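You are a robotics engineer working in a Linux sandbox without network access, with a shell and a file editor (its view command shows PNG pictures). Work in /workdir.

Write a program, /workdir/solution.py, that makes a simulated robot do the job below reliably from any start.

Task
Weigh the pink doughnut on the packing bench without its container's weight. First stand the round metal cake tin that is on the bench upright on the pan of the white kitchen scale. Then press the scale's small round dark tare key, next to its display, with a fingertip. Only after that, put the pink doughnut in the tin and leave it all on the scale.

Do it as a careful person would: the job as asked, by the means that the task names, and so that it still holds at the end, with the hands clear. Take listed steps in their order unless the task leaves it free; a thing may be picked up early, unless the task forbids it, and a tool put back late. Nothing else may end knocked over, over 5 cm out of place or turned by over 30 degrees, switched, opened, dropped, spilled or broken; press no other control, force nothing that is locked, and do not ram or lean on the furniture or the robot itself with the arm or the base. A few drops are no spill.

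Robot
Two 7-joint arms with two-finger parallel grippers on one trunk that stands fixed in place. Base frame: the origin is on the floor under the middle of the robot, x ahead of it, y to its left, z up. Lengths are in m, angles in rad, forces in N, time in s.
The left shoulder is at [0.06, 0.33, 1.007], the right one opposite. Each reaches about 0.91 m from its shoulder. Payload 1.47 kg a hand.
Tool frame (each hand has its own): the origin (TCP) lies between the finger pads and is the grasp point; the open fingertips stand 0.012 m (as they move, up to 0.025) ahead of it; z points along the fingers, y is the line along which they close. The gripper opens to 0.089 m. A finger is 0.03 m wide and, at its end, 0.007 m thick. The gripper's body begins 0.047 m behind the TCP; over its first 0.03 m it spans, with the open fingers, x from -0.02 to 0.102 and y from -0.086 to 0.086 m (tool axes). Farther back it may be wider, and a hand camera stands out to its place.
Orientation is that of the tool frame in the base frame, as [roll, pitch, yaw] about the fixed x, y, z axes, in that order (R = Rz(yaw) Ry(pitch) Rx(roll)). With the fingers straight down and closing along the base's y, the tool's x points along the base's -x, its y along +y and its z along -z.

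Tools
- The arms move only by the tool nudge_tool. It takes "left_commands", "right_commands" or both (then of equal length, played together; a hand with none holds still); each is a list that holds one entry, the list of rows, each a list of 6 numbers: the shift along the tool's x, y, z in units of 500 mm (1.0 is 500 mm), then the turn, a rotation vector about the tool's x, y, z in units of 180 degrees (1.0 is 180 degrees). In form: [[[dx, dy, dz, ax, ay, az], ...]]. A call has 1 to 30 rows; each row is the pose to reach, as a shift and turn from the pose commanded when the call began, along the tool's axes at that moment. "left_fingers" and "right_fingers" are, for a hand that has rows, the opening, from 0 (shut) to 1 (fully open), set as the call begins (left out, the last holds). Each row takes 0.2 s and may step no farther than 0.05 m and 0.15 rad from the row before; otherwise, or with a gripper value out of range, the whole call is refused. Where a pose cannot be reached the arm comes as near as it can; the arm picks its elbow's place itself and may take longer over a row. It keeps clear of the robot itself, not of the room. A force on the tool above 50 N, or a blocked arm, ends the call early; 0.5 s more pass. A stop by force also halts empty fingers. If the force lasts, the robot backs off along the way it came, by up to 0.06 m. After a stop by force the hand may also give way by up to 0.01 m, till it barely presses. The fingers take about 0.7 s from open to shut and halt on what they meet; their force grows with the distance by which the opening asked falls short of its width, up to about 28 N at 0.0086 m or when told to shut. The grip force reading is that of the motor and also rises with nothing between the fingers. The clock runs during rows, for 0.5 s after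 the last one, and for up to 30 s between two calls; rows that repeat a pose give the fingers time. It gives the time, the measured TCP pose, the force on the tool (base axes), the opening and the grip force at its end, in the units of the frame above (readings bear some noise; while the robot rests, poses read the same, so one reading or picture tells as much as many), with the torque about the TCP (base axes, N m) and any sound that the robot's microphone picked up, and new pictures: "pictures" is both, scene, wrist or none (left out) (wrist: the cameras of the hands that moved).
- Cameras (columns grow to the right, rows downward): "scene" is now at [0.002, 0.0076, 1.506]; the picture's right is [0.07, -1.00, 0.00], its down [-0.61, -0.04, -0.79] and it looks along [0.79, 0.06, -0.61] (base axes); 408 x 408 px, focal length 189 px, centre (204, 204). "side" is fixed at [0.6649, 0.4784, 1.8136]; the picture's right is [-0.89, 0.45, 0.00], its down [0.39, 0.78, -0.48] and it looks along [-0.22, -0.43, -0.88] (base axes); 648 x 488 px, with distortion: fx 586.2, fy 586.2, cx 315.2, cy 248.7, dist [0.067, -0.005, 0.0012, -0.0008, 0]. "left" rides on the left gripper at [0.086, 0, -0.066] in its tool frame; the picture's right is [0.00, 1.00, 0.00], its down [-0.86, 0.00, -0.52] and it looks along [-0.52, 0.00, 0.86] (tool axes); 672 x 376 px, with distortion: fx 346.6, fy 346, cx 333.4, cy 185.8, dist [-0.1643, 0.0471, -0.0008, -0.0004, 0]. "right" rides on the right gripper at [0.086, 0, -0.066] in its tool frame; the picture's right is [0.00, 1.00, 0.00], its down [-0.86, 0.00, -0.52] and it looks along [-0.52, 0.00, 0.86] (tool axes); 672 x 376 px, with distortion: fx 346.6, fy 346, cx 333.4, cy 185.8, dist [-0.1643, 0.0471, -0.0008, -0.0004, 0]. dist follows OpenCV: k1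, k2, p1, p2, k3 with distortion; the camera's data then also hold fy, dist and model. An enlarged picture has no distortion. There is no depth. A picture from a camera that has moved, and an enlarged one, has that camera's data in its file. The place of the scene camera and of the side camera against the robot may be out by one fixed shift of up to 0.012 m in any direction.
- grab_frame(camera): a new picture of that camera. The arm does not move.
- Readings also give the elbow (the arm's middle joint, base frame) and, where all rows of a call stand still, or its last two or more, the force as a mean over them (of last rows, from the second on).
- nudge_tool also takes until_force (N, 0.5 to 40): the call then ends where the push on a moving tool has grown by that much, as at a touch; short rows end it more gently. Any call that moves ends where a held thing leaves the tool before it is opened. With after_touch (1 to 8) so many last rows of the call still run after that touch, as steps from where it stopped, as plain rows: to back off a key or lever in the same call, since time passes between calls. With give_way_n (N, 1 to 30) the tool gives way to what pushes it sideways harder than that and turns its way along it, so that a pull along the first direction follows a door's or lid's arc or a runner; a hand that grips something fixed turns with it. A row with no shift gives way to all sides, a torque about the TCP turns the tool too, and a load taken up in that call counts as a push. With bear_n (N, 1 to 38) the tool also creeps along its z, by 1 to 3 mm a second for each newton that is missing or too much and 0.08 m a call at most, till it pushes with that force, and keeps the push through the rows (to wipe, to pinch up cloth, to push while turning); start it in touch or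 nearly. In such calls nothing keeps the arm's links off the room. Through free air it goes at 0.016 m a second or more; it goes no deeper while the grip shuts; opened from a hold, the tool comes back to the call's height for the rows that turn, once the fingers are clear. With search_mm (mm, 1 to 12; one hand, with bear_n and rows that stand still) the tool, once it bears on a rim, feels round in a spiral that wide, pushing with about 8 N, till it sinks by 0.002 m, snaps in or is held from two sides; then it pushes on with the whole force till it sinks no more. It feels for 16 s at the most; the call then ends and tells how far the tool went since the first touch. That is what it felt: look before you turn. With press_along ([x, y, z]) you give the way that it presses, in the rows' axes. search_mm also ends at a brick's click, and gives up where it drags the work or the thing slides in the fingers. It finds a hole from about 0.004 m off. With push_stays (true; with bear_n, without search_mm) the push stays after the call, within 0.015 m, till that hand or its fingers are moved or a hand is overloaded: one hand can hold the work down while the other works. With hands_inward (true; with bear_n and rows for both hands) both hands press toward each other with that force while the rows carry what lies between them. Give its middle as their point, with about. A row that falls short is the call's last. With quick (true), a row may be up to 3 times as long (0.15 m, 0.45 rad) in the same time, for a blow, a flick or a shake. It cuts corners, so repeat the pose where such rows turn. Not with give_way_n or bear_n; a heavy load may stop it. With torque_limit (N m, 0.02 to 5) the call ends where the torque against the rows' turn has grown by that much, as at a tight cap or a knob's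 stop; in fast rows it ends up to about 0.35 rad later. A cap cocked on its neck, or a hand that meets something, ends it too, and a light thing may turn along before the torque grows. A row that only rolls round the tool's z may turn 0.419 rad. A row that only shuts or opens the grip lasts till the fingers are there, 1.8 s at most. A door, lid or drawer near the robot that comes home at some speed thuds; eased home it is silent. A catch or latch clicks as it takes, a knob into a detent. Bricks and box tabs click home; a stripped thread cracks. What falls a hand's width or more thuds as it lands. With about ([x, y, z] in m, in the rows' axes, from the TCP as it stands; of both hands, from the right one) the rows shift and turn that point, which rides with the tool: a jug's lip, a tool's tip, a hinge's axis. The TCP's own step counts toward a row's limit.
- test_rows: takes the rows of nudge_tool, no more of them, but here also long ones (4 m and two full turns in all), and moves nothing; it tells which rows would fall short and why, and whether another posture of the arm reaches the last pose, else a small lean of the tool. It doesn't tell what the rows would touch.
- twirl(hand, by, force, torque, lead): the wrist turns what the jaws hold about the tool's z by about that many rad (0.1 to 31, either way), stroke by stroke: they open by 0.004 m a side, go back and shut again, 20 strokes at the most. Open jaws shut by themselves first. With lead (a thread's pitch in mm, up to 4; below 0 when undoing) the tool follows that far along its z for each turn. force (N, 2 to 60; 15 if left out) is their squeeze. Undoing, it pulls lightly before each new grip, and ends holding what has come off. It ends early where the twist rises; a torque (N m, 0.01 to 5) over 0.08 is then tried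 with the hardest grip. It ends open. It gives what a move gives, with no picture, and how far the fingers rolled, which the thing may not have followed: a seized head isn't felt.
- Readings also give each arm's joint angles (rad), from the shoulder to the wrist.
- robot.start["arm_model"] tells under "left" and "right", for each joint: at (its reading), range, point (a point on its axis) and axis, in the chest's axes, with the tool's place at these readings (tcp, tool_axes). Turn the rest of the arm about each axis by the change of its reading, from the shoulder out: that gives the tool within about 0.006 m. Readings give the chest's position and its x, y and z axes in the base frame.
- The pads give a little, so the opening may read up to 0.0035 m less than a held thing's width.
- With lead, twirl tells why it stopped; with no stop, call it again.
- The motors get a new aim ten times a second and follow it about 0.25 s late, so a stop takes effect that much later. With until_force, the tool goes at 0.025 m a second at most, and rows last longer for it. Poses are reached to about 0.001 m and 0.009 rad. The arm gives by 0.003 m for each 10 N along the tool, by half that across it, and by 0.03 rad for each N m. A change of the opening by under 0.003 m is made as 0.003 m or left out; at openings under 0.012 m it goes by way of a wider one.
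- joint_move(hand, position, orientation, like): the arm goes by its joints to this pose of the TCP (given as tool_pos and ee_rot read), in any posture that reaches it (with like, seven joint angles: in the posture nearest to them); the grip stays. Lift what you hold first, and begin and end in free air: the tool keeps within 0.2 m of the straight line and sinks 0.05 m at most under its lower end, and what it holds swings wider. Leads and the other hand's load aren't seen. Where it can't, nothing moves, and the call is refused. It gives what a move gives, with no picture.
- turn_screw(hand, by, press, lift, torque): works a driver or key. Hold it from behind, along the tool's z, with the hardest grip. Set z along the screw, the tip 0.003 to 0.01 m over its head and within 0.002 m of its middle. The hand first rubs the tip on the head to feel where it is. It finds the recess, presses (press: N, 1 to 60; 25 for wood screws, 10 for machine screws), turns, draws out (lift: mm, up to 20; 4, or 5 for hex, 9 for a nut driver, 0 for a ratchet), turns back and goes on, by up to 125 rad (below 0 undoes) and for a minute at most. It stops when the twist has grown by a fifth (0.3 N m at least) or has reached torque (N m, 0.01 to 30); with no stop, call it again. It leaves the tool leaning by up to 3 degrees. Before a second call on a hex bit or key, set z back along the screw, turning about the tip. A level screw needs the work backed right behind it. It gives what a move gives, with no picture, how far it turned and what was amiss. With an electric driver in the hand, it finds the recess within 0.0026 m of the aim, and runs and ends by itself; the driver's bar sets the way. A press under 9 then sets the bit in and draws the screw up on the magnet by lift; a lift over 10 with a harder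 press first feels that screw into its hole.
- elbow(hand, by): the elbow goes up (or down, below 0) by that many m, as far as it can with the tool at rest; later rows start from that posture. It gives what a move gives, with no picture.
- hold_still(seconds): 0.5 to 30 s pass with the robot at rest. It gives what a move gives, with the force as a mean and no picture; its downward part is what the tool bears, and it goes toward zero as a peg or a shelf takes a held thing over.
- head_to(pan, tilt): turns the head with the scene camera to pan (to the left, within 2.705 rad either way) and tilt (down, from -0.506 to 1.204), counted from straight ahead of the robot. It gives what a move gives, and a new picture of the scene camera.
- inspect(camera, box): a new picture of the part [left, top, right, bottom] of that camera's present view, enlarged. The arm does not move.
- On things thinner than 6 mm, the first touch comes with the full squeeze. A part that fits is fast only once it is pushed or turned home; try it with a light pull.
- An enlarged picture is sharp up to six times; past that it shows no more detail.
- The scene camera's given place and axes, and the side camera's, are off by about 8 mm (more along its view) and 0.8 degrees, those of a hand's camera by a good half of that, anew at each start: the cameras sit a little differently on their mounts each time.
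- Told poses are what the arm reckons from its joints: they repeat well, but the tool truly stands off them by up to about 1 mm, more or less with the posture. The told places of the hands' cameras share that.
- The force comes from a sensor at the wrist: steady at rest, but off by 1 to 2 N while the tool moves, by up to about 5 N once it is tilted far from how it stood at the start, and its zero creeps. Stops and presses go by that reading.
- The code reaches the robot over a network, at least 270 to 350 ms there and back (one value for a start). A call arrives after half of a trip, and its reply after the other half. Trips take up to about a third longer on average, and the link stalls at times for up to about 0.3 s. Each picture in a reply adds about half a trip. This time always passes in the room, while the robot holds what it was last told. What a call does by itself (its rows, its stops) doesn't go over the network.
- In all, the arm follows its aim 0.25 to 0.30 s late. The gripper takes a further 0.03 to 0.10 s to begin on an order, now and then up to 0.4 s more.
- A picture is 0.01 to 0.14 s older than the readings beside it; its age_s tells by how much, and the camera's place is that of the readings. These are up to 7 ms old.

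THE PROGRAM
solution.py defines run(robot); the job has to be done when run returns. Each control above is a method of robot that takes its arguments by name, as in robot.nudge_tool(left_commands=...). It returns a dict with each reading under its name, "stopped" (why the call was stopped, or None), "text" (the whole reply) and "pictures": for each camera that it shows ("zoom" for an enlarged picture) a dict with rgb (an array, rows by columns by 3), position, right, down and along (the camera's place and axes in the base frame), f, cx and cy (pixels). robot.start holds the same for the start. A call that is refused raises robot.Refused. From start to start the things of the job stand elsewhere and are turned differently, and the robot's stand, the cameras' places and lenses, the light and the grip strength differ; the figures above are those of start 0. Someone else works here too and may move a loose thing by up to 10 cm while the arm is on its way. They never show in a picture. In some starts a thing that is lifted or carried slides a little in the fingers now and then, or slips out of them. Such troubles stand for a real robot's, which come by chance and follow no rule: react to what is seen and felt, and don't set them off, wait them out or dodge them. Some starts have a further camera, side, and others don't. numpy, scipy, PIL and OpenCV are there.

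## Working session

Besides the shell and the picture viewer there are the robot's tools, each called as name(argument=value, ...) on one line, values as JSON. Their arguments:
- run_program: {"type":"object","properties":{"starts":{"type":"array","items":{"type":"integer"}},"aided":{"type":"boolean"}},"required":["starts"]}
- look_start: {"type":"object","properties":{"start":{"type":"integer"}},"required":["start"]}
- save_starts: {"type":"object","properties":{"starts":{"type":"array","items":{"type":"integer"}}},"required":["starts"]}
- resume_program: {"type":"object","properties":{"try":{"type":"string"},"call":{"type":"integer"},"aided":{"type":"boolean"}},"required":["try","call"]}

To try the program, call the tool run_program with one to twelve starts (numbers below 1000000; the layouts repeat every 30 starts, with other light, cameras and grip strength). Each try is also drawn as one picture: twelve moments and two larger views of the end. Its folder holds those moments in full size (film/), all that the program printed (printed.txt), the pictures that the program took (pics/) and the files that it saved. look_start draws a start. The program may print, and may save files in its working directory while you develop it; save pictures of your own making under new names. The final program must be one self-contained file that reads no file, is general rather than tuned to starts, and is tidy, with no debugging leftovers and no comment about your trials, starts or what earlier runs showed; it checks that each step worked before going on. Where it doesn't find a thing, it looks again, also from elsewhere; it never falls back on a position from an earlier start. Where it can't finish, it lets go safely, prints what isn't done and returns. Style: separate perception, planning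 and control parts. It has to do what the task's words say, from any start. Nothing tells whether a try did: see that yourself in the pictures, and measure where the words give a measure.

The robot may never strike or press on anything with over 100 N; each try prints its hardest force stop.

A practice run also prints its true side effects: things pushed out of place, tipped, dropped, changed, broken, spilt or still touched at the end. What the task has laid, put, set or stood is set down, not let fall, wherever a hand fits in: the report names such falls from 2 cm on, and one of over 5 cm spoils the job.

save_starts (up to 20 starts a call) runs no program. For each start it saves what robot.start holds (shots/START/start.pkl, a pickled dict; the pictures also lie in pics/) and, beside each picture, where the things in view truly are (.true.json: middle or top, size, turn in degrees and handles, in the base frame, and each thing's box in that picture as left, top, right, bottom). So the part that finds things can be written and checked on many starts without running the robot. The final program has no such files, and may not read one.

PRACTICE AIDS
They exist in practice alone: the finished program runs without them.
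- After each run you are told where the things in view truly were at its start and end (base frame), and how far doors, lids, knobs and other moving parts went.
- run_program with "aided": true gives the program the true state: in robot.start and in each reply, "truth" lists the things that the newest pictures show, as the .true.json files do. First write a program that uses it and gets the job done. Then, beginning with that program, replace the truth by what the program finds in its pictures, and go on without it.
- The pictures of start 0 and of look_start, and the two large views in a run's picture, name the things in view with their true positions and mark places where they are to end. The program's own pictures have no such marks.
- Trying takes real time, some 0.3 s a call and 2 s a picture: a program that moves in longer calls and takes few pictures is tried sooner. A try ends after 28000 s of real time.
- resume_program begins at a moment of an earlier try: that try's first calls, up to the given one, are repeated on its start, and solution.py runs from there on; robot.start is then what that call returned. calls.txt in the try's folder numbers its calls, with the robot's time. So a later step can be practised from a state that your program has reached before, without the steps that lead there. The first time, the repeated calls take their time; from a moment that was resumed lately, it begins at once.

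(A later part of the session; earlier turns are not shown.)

```bash
cd /workdir; cat dev/fault.py; for s in 0 20; do echo == $s; grep -v "^[0-9]* pic" runs/020_start$s/log.txt | cut -c1-190 | awk '/give_up|FAULT|fault/{f=1} f' | head -75; done
```

```text
# ---- fault injection, development only
import os, inspect as _I
_FAULTS=FAULTLIST
_cnt='/tmp/fault_count'; _k=int.from_bytes(os.urandom(2),'big')
def _pick(robot):
    return _FAULTS[int(robot.start['left_tool_pos'][0]*1e4+robot.start['right_tool_pos'][1]*1e4+0.5)%len(_FAULTS)]
_state=dict(fault=None,n={},done=False)
_move=Arm.move
def _faulty(self,*goals,**kw):
    who=_I.stack()[1].function; n=_state['n'][who]=_state['n'].get(who,0)+1
    if _state['fault'] is None: _state['fault']=_pick(self.robot); dlog('PRINT fault',_state['fault']); builtins.print('fault',_state['fault'])
    w,k,f=_state['fault']; f=f[0]+(f[1]-f[0])*(_k%100)/100
    if who==w and n==k:
        _move(self,self.aim.toward(goals[0],f),**kw); held=0.0 if w=='carry_tin' else DOUGHNUT_OPENING
        dlog('PRINT drop at',round(f,2),np.round(self.pose.place,3))
        self._play([self.aim]*2,0.03 if w=='carry_tin' else FULL_OPENING)
        if w=='carry_tin': _move(self,self.aim.raised(0.02))
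        self._play([self.aim]*3,held)
        raise Setback('injected drop')
    return _move(self,*goals,**kw)
Arm.move=_faulty
== 0
PRINT fault ('lower_into_tin', 2, (0.25, 0.75))
5 9.5 l move<search 7 [0.464, 0.1826, 1.217] F [-0.2, -0.3, 0.1] w 0.0888   
6 13.1 r move<search 13 [0.465, -0.1819, 1.2185] F [2.4, -3.1, 0.6] w 0.0888   
   ## round cake tin ([0.67, -0.28, 0.89], 0, 0.0, None)
   ## doughnut ([0.77, 0.11, 0.866], None, None, 0.883)
   ## kitchen scale ([0.59, -0.01, 0.859], 0, -90.0, None)
    find_doughnut [0.7807 0.1102 0.8628]
    find_doughnut [0.7753 0.119  0.8559]
    find_tin [ 0.677  -0.2844  0.9254]
    find_tin [ 0.6682 -0.2782  0.9292]
    find_scale (array([ 0.5089, -0.0633,  0.8702]), np.float64(0.2))
    find_scale (array([ 0.5026, -0.0636,  0.8702]), np.float64(0.2))
10 19.8 l move<travel<park 7 [0.4765, 0.4362, 1.2166] F [0.2, -0.3, 0.0] w 0.0888   
11 22.6 r move<travel<look_for 5 [0.5297, -0.0447, 1.097] F [1.4, -2.0, 0.5] w 0.0888   
    find_scale (array([ 0.5031, -0.0645,  0.8702]), np.float64(0.5))
    find_tin [ 0.6688 -0.2794  0.9298]
    find_doughnut None
    shows_doughnut_inside False
    shows_zero True
    find_scale None
14 27.3 r move<travel<scan 6 [0.6502, -0.2059, 1.1494] F [1.4, -2.0, 0.6] w 0.0888   
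16 29.3 r move<travel<scan 2 [0.6317, -0.1392, 1.1484] F [1.4, -1.9, 0.3] w 0.0888   
18 31.5 r move<travel<scan 2 [0.607, -0.182, 1.1479] F [1.3, -1.9, 0.3] w 0.0888   
    find_tin [ 0.6687 -0.2792  0.9302]
    tin_transfers [array([0.08, 0.5 ]), array([0.08, 0.5 ])]
20 test {}
21 36.4 r move<travel<grip_tin 7 [0.6715, -0.3437, 0.9888] F [1.6, -1.7, 0.9] w 0.0377   
    find_tin [ 0.6706 -0.2807  0.9309]
23 38.9 r move<grip_tin<move_tin 1 [0.6732, -0.3451, 0.9635] F [1.1, -2.0, 0.3] w 0.0377   
24 41.6 r feel<grip_tin<move_tin 6 [0.6734, -0.3457, 0.9186] F [1.3, -1.6, 0.3] w 0.0377   
25 43.5 r set_fingers<grip_tin<move_tin 3 [0.6735, -0.3459, 0.919] F [1.4, -1.8, 0.6] w 0.0092   
26 45.2 r move<carry_tin<move_tin 4 [0.6733, -0.3455, 0.9646] F [1.5, -1.8, -0.6] w 0.0092   
   ## round cake tin ([0.67, -0.281, 0.937], 1, 0.0, None)
    fit_rim (array([ 0.6707, -0.2833,  0.9773]), np.float64(0.29))
28 49.1 r move<carry_tin<move_tin 12 [0.636, -0.0655, 0.9634] F [0.9, -1.8, -1.2] w 0.0081   
   ## round cake tin ([0.605, -0.009, 0.935], 3, 23.0, None)
    fit_rim (array([ 0.6052, -0.0118,  0.98  ]), np.float64(0.26))
    find_scale (array([ 0.4802, -0.0629,  0.8719]), np.float64(-0.9))
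31 53.2 r feel<lower_to_contact<move_tin 19 [0.6364, -0.0655, 0.9422] F [1.4, -2.0, -0.9] w 0.007 stopped in row 10 (right hand): the force on the tool changed by as much as was asked; the c
32 54.3 r move<lower_to_contact<move_tin 1 [0.6366, -0.0658, 0.9451] F [1.2, -1.7, -0.9] w 0.007   
33 55.8 r feel<lower_to_contact<move_tin 13 [0.6368, -0.0659, 0.9419] F [1.3, -1.9, 0.4] w 0.007 stopped in row 3 (right hand): the force on the tool changed by as much as was asked; the com
34 57.5 r set_fingers<let_go<move_tin 3 [0.6368, -0.0658, 0.9419] F [0.9, -2.0, 0.6] w 0.0385   
35 59.2 r move<let_go<move_tin 4 [0.6362, -0.066, 1.0117] F [1.5, -2.1, 0.0] w 0.0385   
36 61.2 r move<travel<look_for 5 [0.5291, -0.0431, 1.0983] F [1.1, -2.0, 0.5] w 0.0888   
   ## round cake tin ([0.607, -0.01, 0.908], 0, 18.0, None)
    find_scale (array([ 0.5035, -0.0635,  0.8719]), np.float64(0.5))
    find_tin [ 0.6066 -0.0095  0.9485]
    find_doughnut None
    shows_doughnut_inside False
    shows_zero False
    key_presses [array([0.54, 0.54]), array([0.39, 0.54])]
38 test {}
39 65.1 r move<travel<press_tare 4 [0.4694, -0.0836, 0.9813] F [1.3, -2.1, 0.3] w 0.0   
   ## round cake tin ([0.578, -0.005, 0.908], 0, 18.0, None)
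    find_scale (array([ 0.5039, -0.0639,  0.8719]), np.float64(1.6))
    find_tin [ 0.577  -0.0049  0.9474]
PRINT Setback: the tin is no longer where it was.
41 67.7 r move<travel<look_for 4 [0.5305, -0.0432, 1.0981] F [1.4, -1.9, 0.2] w 0.0888   
    find_scale None
43 70.1 r move<travel<look_for 3 [0.4957, -0.0646, 1.1876] F [1.6, -2.3, 0.3] w 0.0888   
    find_scale (array([ 0.5031, -0.0645,  0.8719]), np.float64(0.7))
    find_tin [ 0.5764 -0.0052  0.9478]
    find_doughnut None
    shows_doughnut_inside False
    shows_zero False
    find_scale (array([ 0.4801, -0.0629,  0.8719]), np.float64(-0.6))
46 74.3 r move<travel<scan 3 [0.6034, -0.0396, 1.1504] F [1.3, -2.2, 0.4] w 0.0888   
48 77.2 r move<travel<scan 2 [0.5672, 0.0223, 1.1493] F [1.4, -2.6, 0.6] w 0.0888   
50 80.0 r move<travel<scan 2 [0.5555, -0.0261, 1.1499] F [1.4, -2.1, 0.5] w 0.0888   
    find_tin [ 0.5765 -0.0048  0.9483]
    tin_transfers [array([0.56, 0.5 ]), array([0.56, 0.5 ])]
52 test {}
53 84.8 r move<travel<grip_tin 5 [0.6082, -0.0606, 1.0069] F [0.9, -1.8, 0.3] w 0.0381   
    find_tin [ 0.5774 -0.0051  0.9493]
55 86.5 r move<grip_tin<move_tin 1 [0.61, -0.0614, 0.9833] F [1.1, -1.8, 0.0] w 0.0381   
== 20
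PRINT fault ('lower_into_tin', 2, (0.25, 0.75))
5 9.0 l move<search 7 [0.4666, 0.1907, 1.2173] F [0.3, -1.3, -1.9] w 0.0888   
6 12.2 r move<search 12 [0.4633, -0.1819, 1.2171] F [-0.5, -0.8, 0.1] w 0.0888   
   ## round cake tin ([0.77, -0.23, 0.89], 0, 0.0, None)
   ## doughnut ([0.87, 0.16, 0.866], None, None, 0.883)
   ## kitchen scale ([0.69, 0.04, 0.859], 0, -90.0, None)
    find_doughnut [0.8805 0.1537 0.8588]
    find_doughnut [0.8634 0.1546 0.8823]
    find_tin [ 0.7734 -0.2378  0.935 ]
    find_tin [ 0.7679 -0.2297  0.9294]
    find_scale (array([ 0.6064, -0.0222,  0.8704]), np.float64(0.2))
    find_scale (array([ 0.6025, -0.015 ,  0.8704]), np.float64(-0.3))
10 19.3 l move<travel<park 7 [0.4761, 0.4368, 1.217] F [0.8, -0.7, -1.7] w 0.0888   
11 21.7 r move<travel<look_for 7 [0.63, 0.0048, 1.0959] F [0.0, -0.5, 0.0] w 0.0888   
    find_scale (array([ 0.6039, -0.0157,  0.8704]), np.float64(0.6))
    find_tin [ 0.7697 -0.2295  0.9301]
    find_doughnut None
    shows_doughnut_inside False
    shows_zero True
    find_scale (array([ 0.594 , -0.019 ,  0.8704]), np.float64(357.0))
14 25.8 r move<travel<scan 6 [0.7516, -0.1562, 1.15] F [-0.5, -0.8, -0.2] w 0.0888   
16 27.6 r move<travel<scan 2 [0.7319, -0.0912, 1.1491] F [-0.2, -0.6, 0.0] w 0.0888   
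18 29.6 r move<travel<scan 2 [0.7078, -0.1329, 1.1486] F [-0.1, -0.3, -0.3] w 0.0888   
    find_tin [ 0.7692 -0.2296  0.9311]
    tin_transfers [array([0.14, 0.5 ]), array([0.14, 0.5 ])]
20 test {}
21 35.0 r move<travel<grip_tin 7 [0.7757, -0.2942, 0.9897] F [-0.3, -0.2, -0.1] w 0.0376   
    find_tin [ 0.7702 -0.2301  0.9311]
23 36.8 r move<grip_tin<move_tin 1 [0.7759, -0.2944, 0.9635] F [-0.2, -0.4, -0.2] w 0.0376   
24 39.5 r feel<grip_tin<move_tin 6 [0.7763, -0.2944, 0.92] F [0.0, -0.4, 0.0] w 0.0376   
25 41.3 r set_fingers<grip_tin<move_tin 3 [0.7763, -0.2947, 0.9199] F [0.0, -0.4, 0.1] w 0.0083   
26 43.0 r move<carry_tin<move_tin 4 [0.7758, -0.2941, 0.9714] F [-0.3, -0.3, -1.8] w 0.0083   
   ## round cake tin ([0.768, -0.23, 0.942], 1, 1.0, None)
    fit_rim (array([ 0.7686, -0.2312,  0.9836]), np.float64(0.26))
28 47.0 r move<carry_tin<move_tin 12 [0.7356, -0.0172, 0.9716] F [-0.3, -0.6, -1.3] w 0.0083   
   ## round cake tin ([0.704, 0.039, 0.943], 1, 23.0, None)
    fit_rim (array([0.705 , 0.0376, 0.9849]), np.float64(0.27))
    find_scale (array([ 0.5924, -0.0189,  0.8721]), np.float64(357.0))
31 52.0 r feel<lower_to_contact<move_tin 21 [0.7359, -0.0177, 0.9379] F [-0.3, -0.2, 0.3] w 0.0083 stopped in row 14 (right hand): the force on the tool changed by as much as was asked; the 
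32 53.6 r set_fingers<let_go<move_tin 3 [0.7359, -0.0176, 0.938] F [-0.2, -0.3, 0.0] w 0.0376   
33 55.3 r move<let_go<move_tin 4 [0.7352, -0.0167, 1.008] F [-0.2, -0.4, -0.3] w 0.0376   
34 59.1 r move<travel<park 15 [0.4765, -0.4365, 1.2163] F [-0.1, -0.6, -0.4] w 0.0376   
35 63.0 l move<travel<look_for 11 [0.6287, 0.0427, 1.1] F [0.3, -0.8, -1.1] w 0.0888   
   ## round cake tin ([0.704, 0.039, 0.908], 0, 23.0, None)
    find_scale (array([ 0.6051, -0.0185,  0.8721]), np.float64(0.8))
    find_tin [0.7047 0.0363 0.9479]
    find_doughnut [0.8732 0.1594 0.8604]
    shows_doughnut_inside False
    shows_zero False
    key_presses [array([-0.07,  0.54]), array([-0.42,  0.75])]
37 test {}
38 67.2 l move<travel<press_tare 4 [0.5661, -0.0166, 0.9814] F [0.5, -0.5, -1.6] w 0.0   
    find_scale (array([ 0.6056, -0.0163,  0.8721]), np.float64(0.4))
    find_tin [0.7045 0.0385 0.947 ]
40 69.6 l move<press_tare<do_next_step 3 [0.6059, -0.0167, 0.9109] F [0.7, -0.5, -1.4] w 0.0   
41 72.0 l feel<lower_to_contact<press_tare 7 [0.6062, -0.0166, 0.8977] F [0.7, -0.3, 0.5] w 0.0 stopped in row 7 (left hand): the force on the tool changed by as much as was asked; the comma
42 73.7 l move<press_tare<do_next_step 4 [0.5655, -0.0153, 0.9795] F [0.1, -0.6, -2.1] w 0.0   
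    shows_zero True
45 78.3 l move<travel<look_for 4 [0.6305, 0.0416, 1.098] F [0.3, -0.3, -0.9] w 0.0888   
    find_scale (array([ 0.6052, -0.0179,  0.8721]), np.float64(0.6))
    find_tin [0.7049 0.0369 0.9478]
    find_doughnut [0.8735 0.1604 0.8599]
    shows_doughnut_inside False
    shows_zero True
47 81.9 l move<travel<scan 7 [0.8489, 0.129, 1.0343] F [0.7, -0.7, -2.1] w 0.0888   
49 84.0 l move<travel<scan 2 [0.8634, 0.1981, 1.0359] F [0.5, -0.4, -2.1] w 0.0888   
51 86.0 l move<travel<scan 2 [0.8217, 0.1718, 1.035] F [0.6, -0.6, -1.4] w 0.0888   
    find_doughnut [0.8706 0.1589 0.8661]
    doughnut_transfers [array([-0.06,  0.61]), array([-0.51,  0.54])]
53 test {}
54 91.0 l move<travel<grip_doughnut 5 [0.8669, 0.1576, 0.9207] F [0.6, -0.7, -1.7] w 0.0888   
    find_doughnut [0.8701 0.1602 0.867 ]
56 92.8 l move<grip_doughnut<put_doughnut_in_tin 1 [0.8691, 0.16, 0.9131] F [0.8, -0.2, -1.8] w 0.0888   
57 97.0 l feel<lower_to_contact<grip_doughnut 17 [0.8692, 0.1603, 0.8687] F [0.7, -0.6, -0.9] w 0.0888 stopped in row 17 (left hand): the force on the tool changed by as much as was asked; t
58 98.2 l move<grip_doughnut<put_doughnut_in_tin 1 [0.8666, 0.1606, 0.8744] F [0.6, -0.6, -1.4] w 0.0888   
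```

```bash
cd /workdir; for s in 0 20; do echo == $s; grep -v "^[0-9]* pic" runs/020_start$s/log.txt | sed 's/ F \[.*\] w/ w/; s/array//g; s/np.float64//g' | cut -c1-130 | awk '/drop at/{f=1} f' | grep -E "PRINT|##|find_doughnut|held_dou|set_fingers|find_tin " | head -70; done
```

```text
== 0
PRINT drop at 0.32 [0.717 0.074 1.009]
   ## doughnut ([0.732, 0.104, 0.867], None, None, 0.883)
    held_doughnut None
99 159.2 l set_fingers<release_doughnut<give_up_doughnut 3 [0.7172, 0.0735, 1.0091] w 0.0821   
100 160.8 l set_fingers<let_go<release_doughnut 3 [0.7172, 0.0735, 1.0091] w 0.0888   
PRINT Setback: injected drop.
    find_tin [ 0.6079 -0.0106  0.9493]
    find_doughnut [0.7367 0.1048 0.8665]
    find_doughnut [0.734  0.1057 0.866 ]
    find_doughnut [0.7311 0.1058 0.8662]
118 188.7 l set_fingers<grip_doughnut<put_doughnut_in_tin 3 [0.73, 0.1051, 0.8836] w 0.0744   
   ## doughnut ([0.728, 0.104, 0.866], None, None, 0.883)
    held_doughnut None
    held_doughnut None
123 194.7 l set_fingers<release_doughnut<give_up_doughnut 3 [0.7295, 0.1052, 1.0085] w 0.0821   
124 196.4 l set_fingers<let_go<release_doughnut 3 [0.7295, 0.1053, 1.0085] w 0.0888   
PRINT Setback: the doughnut is not in the fingers.
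    find_tin [ 0.6081 -0.0103  0.9492]
    find_doughnut [0.7338 0.1055 0.8652]
    find_doughnut [0.7301 0.1051 0.8663]
PRINT Setback: the doughnut lies too close to the tin.
    find_tin [ 0.6081 -0.0103  0.9493]
    find_doughnut [0.7343 0.1058 0.8647]
    find_doughnut [0.7302 0.1046 0.8658]
PRINT Setback: the doughnut lies too close to the tin.
    find_tin [ 0.6079 -0.0103  0.9492]
    find_doughnut [0.7337 0.1058 0.8651]
    find_doughnut [0.7303 0.1049 0.8662]
PRINT Setback: the doughnut lies too close to the tin.
    find_tin [ 0.608  -0.0099  0.9491]
    find_doughnut [0.7333 0.1059 0.8655]
    find_doughnut [0.7304 0.1052 0.8656]
PRINT Setback: the doughnut lies too close to the tin.
    find_tin [ 0.6083 -0.0102  0.9486]
    find_doughnut [0.7341 0.1061 0.8643]
    find_doughnut [0.7301 0.1049 0.866 ]
PRINT Setback: the doughnut lies too close to the tin.
    find_tin [ 0.6085 -0.0097  0.9501]
    find_doughnut [0.7346 0.1067 0.8656]
    find_doughnut [0.7301 0.1047 0.866 ]
PRINT Setback: the doughnut lies too close to the tin.
    find_tin [ 0.6081 -0.0104  0.9496]
    find_doughnut [0.7342 0.1058 0.8652]
    find_doughnut [0.7301 0.1049 0.8662]
PRINT Setback: the doughnut lies too close to the tin.
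    find_tin [ 0.6084 -0.0097  0.9487]
    find_doughnut [0.734  0.1065 0.8645]
    find_doughnut [0.7303 0.1045 0.8659]
PRINT Setback: the doughnut lies too close to the tin.
    find_tin [ 0.6084 -0.0097  0.9491]
    find_doughnut [0.7344 0.1069 0.8644]
    find_doughnut [0.7305 0.1044 0.866 ]
PRINT Setback: the doughnut lies too close to the tin.
    find_tin [ 0.6079 -0.0103  0.9491]
    find_doughnut [0.7339 0.1059 0.8647]
    find_doughnut [0.73   0.1049 0.8656]
PRINT Setback: the doughnut lies too close to the tin.
    find_tin [ 0.6083 -0.0102  0.9494]
    find_doughnut [0.7334 0.1054 0.866 ]
    find_doughnut [0.7303 0.1045 0.8662]
PRINT Setback: the doughnut lies too close to the tin.
    find_tin [ 0.6081 -0.0097  0.9488]
    find_doughnut [0.7338 0.1064 0.8647]
    find_doughnut [0.7303 0.1048 0.8657]
PRINT Setback: the doughnut lies too close to the tin.
    find_tin [ 0.6084 -0.0096  0.9487]
    find_doughnut [0.7337 0.1065 0.8649]
    find_doughnut [0.7302 0.1046 0.8661]
PRINT Setback: the doughnut lies too close to the tin.
    find_tin [ 0.6084 -0.0102  0.9492]
== 20
PRINT drop at 0.57 [0.773 0.09  1.009]
   ## doughnut ([0.828, 0.151, 0.866], None, None, 0.883)
    held_doughnut None
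67 110.6 l set_fingers<release_doughnut<give_up_doughnut 3 [0.773, 0.0892, 1.0091] w 0.0818   
68 112.3 l set_fingers<let_go<release_doughnut 3 [0.773, 0.0892, 1.0091] w 0.0888   
PRINT Setback: injected drop.
    find_tin [0.7046 0.0364 0.9482]
    find_doughnut None
    find_doughnut [0.8292 0.1493 0.863 ]
    find_tin [0.7042 0.0374 0.9488]
    find_tin [0.7049 0.0379 0.9493]
84 140.0 r set_fingers<grip_tin<move_tin 3 [0.7346, -0.0194, 0.9368] w 0.0089   
   ## round cake tin ([0.703, 0.037, 0.934], 1, 24.0, None)
   ## round cake tin ([0.767, -0.23, 0.934], 1, 3.0, None)
90 151.8 r set_fingers<let_go<move_tin 3 [0.7743, -0.2939, 0.9186] w 0.038   
   ## round cake tin ([0.767, -0.23, 0.89], 0, 3.0, None)
    find_tin [ 0.7657 -0.2292  0.9309]
    find_doughnut None
    find_doughnut [0.8295 0.1534 0.8599]
    find_tin [ 0.7655 -0.2296  0.9309]
    find_tin [ 0.7662 -0.2304  0.9302]
106 176.7 r set_fingers<grip_tin<move_tin 3 [0.772, -0.294, 0.9185] w 0.0092   
   ## round cake tin ([0.766, -0.231, 0.936], 1, 4.0, None)
   ## round cake tin ([0.707, 0.041, 0.935], 1, 26.0, None)
113 188.2 r set_fingers<let_go<move_tin 3 [0.7377, -0.0156, 0.9368] w 0.0383   
   ## round cake tin ([0.707, 0.041, 0.908], 0, 26.0, None)
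    find_tin [0.7073 0.0388 0.9478]
    find_doughnut None
    find_doughnut [0.829  0.1491 0.8632]
    find_tin [0.7067 0.0398 0.9484]
    find_tin [0.7076 0.0402 0.949 ]
130 221.2 r set_fingers<grip_tin<move_tin 3 [0.7369, -0.0176, 0.9375] w 0.0092   
   ## round cake tin ([0.707, 0.04, 0.933], 1, 26.0, None)
   ## round cake tin ([0.767, -0.23, 0.931], 1, 5.0, None)
136 232.8 r set_fingers<let_go<move_tin 3 [0.7744, -0.2941, 0.9196] w 0.0376   
   ## round cake tin ([0.768, -0.23, 0.89], 0, 5.0, None)
    find_tin [ 0.7665 -0.2289  0.931 ]
    find_doughnut None
    find_doughnut [0.8295 0.1537 0.8591]
    find_tin [ 0.7663 -0.2294  0.9308]
    find_tin [ 0.7674 -0.2301  0.9305]
152 257.3 r set_fingers<grip_tin<move_tin 3 [0.7735, -0.2944, 0.9187] w 0.0096   
   ## round cake tin ([0.767, -0.23, 0.936], 1, 6.0, None)
   ## round cake tin ([0.707, 0.041, 0.936], 1, 27.0, None)
159 269.4 r set_fingers<let_go<move_tin 3 [0.7368, -0.0164, 0.9369] w 0.0376   
   ## round cake tin ([0.707, 0.041, 0.908], 0, 27.0, None)
    find_tin [0.7071 0.0388 0.948 ]
    find_doughnut None
    find_doughnut [0.8295 0.1495 0.8629]
    find_tin [0.7058 0.0402 0.9483]
    find_tin [0.7068 0.0403 0.9485]
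176 303.6 r set_fingers<grip_tin<move_tin 3 [0.7361, -0.0178, 0.9364] w 0.0096   
   ## round cake tin ([0.707, 0.041, 0.934], 1, 28.0, None)
   ## round cake tin ([0.769, -0.23, 0.933], 1, 6.0, None)
182 315.4 r set_fingers<let_go<move_tin 3 [0.7749, -0.2943, 0.9186] w 0.0376   
   ## round cake tin ([0.769, -0.23, 0.89], 0, 6.0, None)
    find_tin [ 0.7678 -0.2291  0.9312]
    find_doughnut None
    find_doughnut [0.8292 0.1529 0.8611]
    find_tin [ 0.7676 -0.23    0.9314]
    find_tin [ 0.7689 -0.2304  0.931 ]
198 339.9 r set_fingers<grip_tin<move_tin 3 [0.7756, -0.2951, 0.9197] w 0.0096   
   ## round cake tin ([0.769, -0.23, 0.944], 1, 6.0, None)
   ## round cake tin ([0.706, 0.041, 0.945], 1, 27.0, None)
   ## round cake tin ([0.706, 0.041, 0.946], 1, 27.0, None)
205 352.2 r set_fingers<let_go<move_tin 3 [0.7364, -0.0165, 0.9375] w 0.0376   
   ## round cake tin ([0.707, 0.04, 0.908], 0, 27.0, None)
    find_tin [0.7065 0.038  0.9472]
    find_doughnut None
    find_doughnut [0.8288 0.1492 0.8623]
```

```bash
cd /workdir; f(){ grep -v "^[0-9]* pic" runs/020_start$1/log.txt | sed 's/array//g; s/np.float64//g' | cut -c1-150 | awk '/drop at/{f=1} f' | sed -n "$2"; }; echo 0; f 0 14,36p; echo 5; f 5 1,50p
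```

```text
0
    find_doughnut [0.7367 0.1048 0.8665]
    shows_doughnut_inside False
    shows_zero True
104 168.0 l move<travel<scan 6 [0.7222, 0.0731, 1.0462] F [0.2, 0.6, 0.3] w 0.0888   
106 170.1 l move<travel<scan 2 [0.744, 0.1398, 1.0465] F [0.4, 0.7, 0.1] w 0.0888   
108 172.1 l move<travel<scan 2 [0.6989, 0.1176, 1.045] F [0.1, 0.6, 0.0] w 0.0888   
    find_doughnut [0.734  0.1057 0.866 ]
    doughnut_transfers [([0.43, 0.4 ]), ([0.68, 0.4 ])]
110 test {}
111 177.9 l move<travel<grip_doughnut 9 [0.732, 0.105, 0.9196] F [0.5, 0.4, 0.1] w 0.0888   
    find_doughnut [0.7311 0.1058 0.8662]
113 179.5 l move<grip_doughnut<put_doughnut_in_tin 1 [0.7312, 0.1059, 0.912] F [0.2, 0.5, -0.2] w 0.0888   
114 183.1 l feel<lower_to_contact<grip_doughnut 17 [0.7313, 0.1057, 0.8771] F [0.4, 0.1, 0.2] w 0.0888 stopped in row 14 (left hand): the force on the
115 184.2 l move<lower_to_contact<grip_doughnut 1 [0.7314, 0.1064, 0.8803] F [0.5, 0.5, 0.0] w 0.0888   
116 185.7 l feel<lower_to_contact<grip_doughnut 7 [0.7315, 0.1053, 0.8768] F [0.2, 0.0, 0.4] w 0.0888 stopped in row 3 (left hand): the force on the t
117 186.8 l move<grip_doughnut<put_doughnut_in_tin 1 [0.7301, 0.1052, 0.8834] F [0.4, 0.5, 0.1] w 0.0888   
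118 188.7 l set_fingers<grip_doughnut<put_doughnut_in_tin 3 [0.73, 0.1051, 0.8836] F [0.4, 0.5, 0.7] w 0.0744   
119 190.5 l move<lower_into_tin<put_doughnut_in_tin 4 [0.7294, 0.1055, 1.0086] F [0.5, 0.4, 0.2] w 0.074   
   ## doughnut ([0.728, 0.104, 0.866], None, None, 0.883)
    held_doughnut None
121 192.1 l move<give_up_doughnut<put_doughnut_in_tin 1 [0.7295, 0.1053, 1.0086] F [0.3, 0.4, 0.0] w 0.074   
    held_doughnut None
123 194.7 l set_fingers<release_doughnut<give_up_doughnut 3 [0.7295, 0.1052, 1.0085] F [0.3, 0.4, 0.1] w 0.0821   
5
PRINT drop at 0.52 [ 0.734 -0.054  1.008]
62 100.0 r lower_into_tin<put_doughnut_in_tin<do_next_step 2 [0.7336, -0.0536, 1.008] F [0.1, 0.0, 0.1] w 0.0888   
63 101.7 r lower_into_tin<put_doughnut_in_tin<do_next_step 3 [0.7336, -0.0536, 1.0079] F [0.1, 0.0, 0.1] w 0.0739   
64 102.9 r move<give_up_doughnut<put_doughnut_in_tin 1 [0.7335, -0.0535, 1.0073] F [0.1, -0.1, 0.2] w 0.0739   
   ## doughnut ([0.792, 0.009, 0.866], None, None, 0.883)
    held_doughnut None
66 105.1 r set_fingers<release_doughnut<give_up_doughnut 3 [0.7336, -0.0535, 1.0077] F [0.1, 0.0, 0.1] w 0.0819   
67 106.8 r set_fingers<let_go<release_doughnut 3 [0.7336, -0.0535, 1.0077] F [0.1, 0.0, 0.3] w 0.0888   
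68 108.4 r move<let_go<release_doughnut 4 [0.733, -0.054, 1.077] F [0.1, 0.1, 0.0] w 0.0888   
PRINT Setback: injected drop.
69 110.5 r move<travel<look_for 5 [0.5761, -0.14, 1.097] F [0.4, -0.3, 0.0] w 0.0888   
    find_scale (([ 0.5525, -0.1671,  0.8707]), (0.6))
    find_tin [ 0.6554 -0.1118  0.948 ]
    find_doughnut None
    find_doughnut [0.7899 0.0067 0.8666]
    shows_doughnut_inside False
    shows_zero True
71 114.5 r move<travel<scan 7 [0.7978, -0.0281, 1.0427] F [0.6, 0.2, -1.0] w 0.0888   
73 117.3 r move<travel<scan 2 [0.7696, 0.0339, 1.0458] F [0.1, 0.0, 0.1] w 0.0888   
75 119.4 r move<travel<scan 2 [0.7515, -0.0097, 1.045] F [-0.1, 0.3, -0.2] w 0.0888   
    find_doughnut None
    find_doughnut [0.7908 0.0079 0.865 ]
    doughnut_transfers [([0.58, 0.55]), ([0.73, 0.55])]
77 test {}
78 124.8 r move<travel<grip_doughnut 5 [0.788, 0.0058, 0.9187] F [0.0, 0.2, -0.3] w 0.0888   
    find_doughnut None
    find_doughnut [0.7914 0.0085 0.8674]
80 126.8 r move<grip_doughnut<put_doughnut_in_tin 1 [0.7917, 0.0086, 0.9139] F [-0.1, -0.1, 0.3] w 0.0888   
81 130.5 r feel<lower_to_contact<grip_doughnut 17 [0.7916, 0.007, 0.8772] F [-0.1, -1.1, 0.6] w 0.0888 stopped in row 14 (right hand): the force on th
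82 132.3 r move<lower_to_contact<grip_doughnut 1 [0.791, 0.0084, 0.8807] F [0.1, -0.2, -0.1] w 0.0888   
83 133.7 r feel<lower_to_contact<grip_doughnut 6 [0.7911, 0.0081, 0.8784] F [-0.1, -0.8, 0.3] w 0.0888 stopped in row 3 (right hand): the force on the
84 134.8 r move<grip_doughnut<put_doughnut_in_tin 1 [0.7888, 0.0077, 0.8844] F [0.3, -0.3, -0.3] w 0.0888   
85 136.5 r set_fingers<grip_doughnut<put_doughnut_in_tin 3 [0.7889, 0.0073, 0.8847] F [0.0, -0.1, 0.8] w 0.0744   
86 138.3 r move<lower_into_tin<put_doughnut_in_tin 4 [0.7883, 0.007, 1.0076] F [-0.2, 0.4, 0.2] w 0.0739   
   ## doughnut ([0.755, -0.01, 0.875], None, None, 0.901)
    held_doughnut None
88 140.0 r move<give_up_doughnut<put_doughnut_in_tin 1 [0.7882, 0.007, 1.0078] F [0.1, 0.0, -0.1] w 0.0739   
    held_doughnut None
90 142.2 r set_fingers<release_doughnut<give_up_doughnut 3 [0.7883, 0.007, 1.0078] F [0.0, 0.1, 0.0] w 0.0819   
91 143.8 r set_fingers<let_go<release_doughnut 3 [0.7883, 0.007, 1.0078] F [0.1, 0.0, 0.0] w 0.0888   
92 145.5 r move<let_go<release_doughnut 4 [0.7883, 0.0063, 1.0776] F [0.0, 0.0, -0.2] w 0.0888   
PRINT Setback: the doughnut is not in the fingers.
93 148.6 r move<travel<look_for 7 [0.5762, -0.1401, 1.0966] F [0.0, -0.1, 0.1] w 0.0888   
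    find_scale (([ 0.5528, -0.1669,  0.8707]), (0.5))
    find_tin [ 0.6558 -0.1118  0.9477]
    find_doughnut None
    find_doughnut None
    shows_doughnut_inside False
    shows_zero False
    key_presses [([0.32, 0.54]), ([0.17, 0.54])]
```

```bash
cd /workdir; f(){ grep -v "^[0-9]* pic" runs/020_start$1/log.txt | sed 's/array//g; s/np.float64//g' | cut -c1-170 | awk '/drop at/{f=1} f' ; }; f 13 | grep -vE "find_scale|shows_|scan |test " | sed -n 1,110p
```

```text
PRINT drop at 0.39 [ 0.805 -0.038  1.   ]
64 103.0 r lower_into_tin<put_doughnut_in_tin<do_next_step 2 [0.8045, -0.0379, 1.0002] F [0.1, 0.1, -0.2] w 0.0887   
65 104.6 r lower_into_tin<put_doughnut_in_tin<do_next_step 3 [0.8045, -0.0379, 1.0001] F [0.4, -0.1, 0.0] w 0.074   
66 106.5 r move<give_up_doughnut<put_doughnut_in_tin 1 [0.8048, -0.0375, 1.0088] F [0.0, 0.1, -0.1] w 0.074   
   ## doughnut ([0.801, -0.034, 0.877], None, None, 0.905)
    held_doughnut None
68 108.6 r set_fingers<release_doughnut<give_up_doughnut 3 [0.8051, -0.0363, 1.0088] F [-0.3, 0.0, -0.4] w 0.0816   
69 110.4 r set_fingers<let_go<release_doughnut 3 [0.8051, -0.0363, 1.0088] F [0.0, -0.1, -0.4] w 0.0887   
70 112.2 r move<let_go<release_doughnut 4 [0.804, -0.0371, 1.0785] F [-0.3, -0.5, 0.1] w 0.0887   
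PRINT Setback: injected drop.
71 114.4 r move<travel<look_for 6 [0.6287, -0.1366, 1.0983] F [-0.4, -0.3, 0.2] w 0.0887   
    find_tin [ 0.7072 -0.1094  0.9496]
    find_doughnut None
    find_doughnut None
    key_presses [([0.29, 0.54]), ([0.14, 0.54])]
74 117.8 r move<travel<press_tare 4 [0.5672, -0.1757, 0.9818] F [-0.1, 0.0, 0.3] w 0.0   
    find_tin [ 0.7065 -0.1113  0.9485]
76 120.1 r move<press_tare<do_next_step 3 [0.605, -0.1658, 0.9102] F [0.1, 0.0, 0.1] w 0.0   
77 122.3 r feel<lower_to_contact<press_tare 7 [0.6045, -0.1656, 0.8977] F [-0.1, -0.3, 1.7] w 0.0 stopped in row 7 (right hand): the force on the tool changed by as much 
78 124.1 r move<press_tare<do_next_step 4 [0.5669, -0.1761, 0.9804] F [0.1, -0.2, 0.0] w 0.0   
81 128.7 r move<travel<look_for 4 [0.6272, -0.1386, 1.0977] F [0.4, -0.2, -0.4] w 0.0887   
    find_tin [ 0.7072 -0.1089  0.9482]
    find_doughnut None
    find_doughnut None
    find_doughnut [ 0.8003 -0.0359  0.874 ]
PRINT Setback: the doughnut lies too close to the tin.
89 141.1 r move<travel<look_for 6 [0.6282, -0.1357, 1.0984] F [0.1, 0.3, 0.0] w 0.0887   
    find_tin [ 0.707  -0.109   0.9484]
    find_doughnut None
    find_doughnut None
    find_tin [ 0.708  -0.1085  0.9488]
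    tin_transfers [([0.33, 0.5 ]), ([0.33, 0.5 ])]
98 153.8 r move<travel<grip_tin 5 [0.7264, -0.1712, 1.0071] F [0.0, 0.0, -0.2] w 0.0381   
    find_tin [ 0.7081 -0.1093  0.9489]
100 155.6 r move<grip_tin<move_tin 1 [0.7258, -0.1722, 0.9819] F [0.0, 0.0, -0.5] w 0.0381   
101 158.2 r feel<grip_tin<move_tin 6 [0.7262, -0.1719, 0.9376] F [0.0, -0.3, 0.3] w 0.0381   
102 160.0 r set_fingers<grip_tin<move_tin 3 [0.7263, -0.1717, 0.9378] F [0.3, -0.3, 0.1] w 0.0095   
103 161.3 r move<carry_tin<move_tin 2 [0.7263, -0.1715, 0.9617] F [0.1, -0.1, -1.4] w 0.0095   
   ## round cake tin ([0.708, -0.108, 0.933], 1, 19.0, None)
    fit_rim (([ 0.7096, -0.11  ,  0.9741]), (0.34))
105 165.1 r move<carry_tin<move_tin 12 [0.7657, -0.4442, 0.9614] F [0.1, 0.1, -1.2] w 0.0095   
   ## round cake tin ([0.774, -0.379, 0.933], 1, -4.0, None)
    fit_rim (([ 0.7739, -0.382 ,  0.9749]), (0.34))
107 169.8 r feel<lower_to_contact<move_tin 24 [0.7654, -0.4448, 0.9198] F [-0.1, -0.3, -0.3] w 0.0095 stopped in row 17 (right hand): the force on the tool changed by as 
108 171.7 r set_fingers<let_go<move_tin 3 [0.7655, -0.4449, 0.9199] F [-0.3, -0.1, -0.3] w 0.0376   
109 173.3 r move<let_go<move_tin 4 [0.7649, -0.4441, 0.9894] F [0.1, -0.4, -0.4] w 0.0376   
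110 176.2 r move<travel<look_for 10 [0.6288, -0.1364, 1.098] F [-0.2, -0.2, -0.1] w 0.0887   
   ## round cake tin ([0.774, -0.379, 0.89], 0, -3.0, None)
    find_tin [ 0.7734 -0.3818  0.9269]
    find_doughnut [ 0.8075 -0.0321  0.8756]
    find_doughnut [ 0.8008 -0.035   0.8697]
    doughnut_transfers [([0.68, 0.73]), ([0.68, 0.88])]
120 191.6 r move<travel<grip_doughnut 6 [0.7978, -0.0381, 0.9228] F [-0.2, -0.2, -0.2] w 0.0887   
    find_doughnut [ 0.7987 -0.0369  0.8775]
122 193.4 r move<grip_doughnut<make_room 1 [0.7977, -0.0381, 0.9241] F [-0.5, -0.2, -0.6] w 0.0887   
123 198.4 r feel<lower_to_contact<grip_doughnut 17 [0.7987, -0.0375, 0.874] F [0.0, 0.0, -0.4] w 0.0887   
124 199.5 r move<grip_doughnut<make_room 1 [0.795, -0.0392, 0.8794] F [-0.4, -0.2, -0.4] w 0.0887   
125 201.3 r set_fingers<grip_doughnut<make_room 3 [0.7951, -0.0393, 0.8796] F [-0.3, -0.4, 0.3] w 0.074   
126 204.2 r move<make_room<do_next_step 8 [0.8726, 0.0037, 0.9198] F [-0.6, -0.7, -0.6] w 0.074   
127 208.2 r feel<lower_to_contact<make_room 16 [0.8732, 0.0036, 0.8731] F [-0.5, -0.6, 0.5] w 0.074   
128 209.8 r set_fingers<release_doughnut<make_room 3 [0.8732, 0.0036, 0.873] F [0.0, -0.2, -0.3] w 0.0813   
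129 211.5 r set_fingers<let_go<release_doughnut 3 [0.8732, 0.0036, 0.8731] F [0.0, -0.5, 0.2] w 0.0887   
130 213.1 r move<let_go<release_doughnut 4 [0.8731, 0.0039, 0.943] F [-0.2, -0.2, -0.1] w 0.0887   
131 216.8 r move<travel<look_for 10 [0.6296, -0.1372, 1.0983] F [-0.1, -0.2, 0.2] w 0.0887   
   ## doughnut ([0.881, 0.01, 0.866], None, None, 0.883)
    find_tin [ 0.7738 -0.3806  0.9273]
    find_doughnut None
    find_doughnut None
    find_tin [ 0.7742 -0.3791  0.9287]
    tin_transfers [([-0.07,  0.5 ]), ([-0.07,  0.5 ])]
141 231.7 r move<travel<grip_tin 7 [0.7678, -0.4434, 0.9867] F [-0.1, -0.5, 0.0] w 0.0384   
    find_tin [ 0.7745 -0.3813  0.9309]
143 233.4 r move<grip_tin<move_tin 1 [0.7671, -0.4449, 0.9638] F [-0.1, -0.2, 0.0] w 0.0384   
144 236.2 r feel<grip_tin<move_tin 6 [0.7675, -0.4453, 0.9186] F [0.0, 0.0, 0.1] w 0.0384   
145 238.3 r set_fingers<grip_tin<move_tin 3 [0.7675, -0.4453, 0.9187] F [-0.3, -0.4, 0.0] w 0.0095   
146 239.9 r move<carry_tin<move_tin 4 [0.7674, -0.4453, 0.9664] F [-0.1, -0.3, -1.3] w 0.0095   
   ## round cake tin ([0.776, -0.379, 0.94], 1, -5.0, None)
    fit_rim (([ 0.7754, -0.3831,  0.9819]), (0.34))
148 243.9 r move<carry_tin<move_tin 12 [0.727, -0.1701, 0.9681] F [-0.3, -0.2, -1.4] w 0.0095   
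   ## round cake tin ([0.709, -0.107, 0.94], 1, 18.0, None)
    fit_rim (([ 0.7103, -0.1097,  0.9819]), (0.32))
151 248.7 r feel<lower_to_contact<move_tin 20 [0.7275, -0.1702, 0.9365] F [0.4, -0.3, 0.3] w 0.0095 stopped in row 14 (right hand): the force on the tool changed by as mu
152 250.6 r set_fingers<let_go<move_tin 3 [0.7276, -0.1702, 0.9365] F [0.3, -0.3, -0.1] w 0.0376   
153 252.3 r move<let_go<move_tin 4 [0.7272, -0.171, 1.0061] F [-0.1, -0.2, -0.1] w 0.0376   
154 254.3 r move<travel<look_for 5 [0.6281, -0.1366, 1.0988] F [-0.2, 0.2, 0.1] w 0.0884   
   ## round cake tin ([0.709, -0.107, 0.908], 0, 18.0, None)
    find_tin [ 0.71   -0.1074  0.9482]
    find_doughnut None
    find_doughnut None
    key_presses [([0.29, 0.54]), ([0.14, 0.54])]
157 257.8 r move<travel<press_tare 4 [0.5676, -0.176, 0.9809] F [-0.5, -0.4, 0.2] w 0.0   
    find_tin [ 0.7096 -0.1091  0.9474]
159 260.2 r move<press_tare<do_next_step 3 [0.6049, -0.1664, 0.911] F [0.0, -0.2, 0.1] w 0.0   
160 262.5 r feel<lower_to_contact<press_tare 7 [0.6057, -0.1659, 0.898] F [-0.1, -0.1, 1.8] w 0.0 stopped in row 7 (right hand): the force on the tool changed by as much 
161 264.2 r move<press_tare<do_next_step 4 [0.5678, -0.1754, 0.9798] F [-0.1, 0.0, 0.0] w 0.0   
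164 268.8 r move<travel<look_for 4 [0.6294, -0.1375, 1.098] F [0.0, 0.0, -0.1] w 0.0887   
    find_tin [ 0.7101 -0.107   0.9488]
    find_doughnut None
    find_doughnut None
    find_doughnut [0.8829 0.0086 0.866 ]
    doughnut_transfers [([0.24, 0.98]), ([0.24, 0.98])]
173 282.6 r move<travel<grip_doughnut 6 [0.8762, 0.0068, 0.9169] F [-0.2, -0.5, -0.8] w 0.0887   
    find_doughnut [0.8823 0.0082 0.8664]
175 285.0 r move<grip_doughnut<put_doughnut_in_tin 1 [0.8804, 0.0077, 0.9135] F [-0.2, -0.3, -0.5] w 0.0887   
176 289.2 r feel<lower_to_contact<grip_doughnut 17 [0.8829, 0.0152, 0.9298] F [-0.4, -0.7, -0.1] w 0.0887 stopped in row 14 (right hand): the arm was blocked (forearm on 
177 290.3 r move<lower_to_contact<grip_doughnut 1 [0.8827, 0.0151, 0.9335] F [-0.2, -0.6, -0.2] w 0.0887   
178 294.8 r feel<lower_to_contact<grip_doughnut 24 [0.8847, 0.0167, 0.9247] F [-0.3, -0.3, -0.1] w 0.0887 stopped in row 19 (right hand): the arm was blocked (forearm on 
179 296.6 r move<lower_to_contact<grip_doughnut 1 [0.8846, 0.016, 0.9245] F [-0.3, -0.4, -0.3] w 0.0887   
180 300.5 r feel<lower_to_contact<grip_doughnut 22 [0.8854, 0.0175, 0.9262] F [-0.2, -1.0, 0.0] w 0.0887 stopped in row 16 (right hand): the arm was blocked (forearm on s
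181 301.8 r move<grip_doughnut<put_doughnut_in_tin 1 [0.8768, 0.0063, 0.9139] F [-0.3, -0.3, -0.2] w 0.0887   
```

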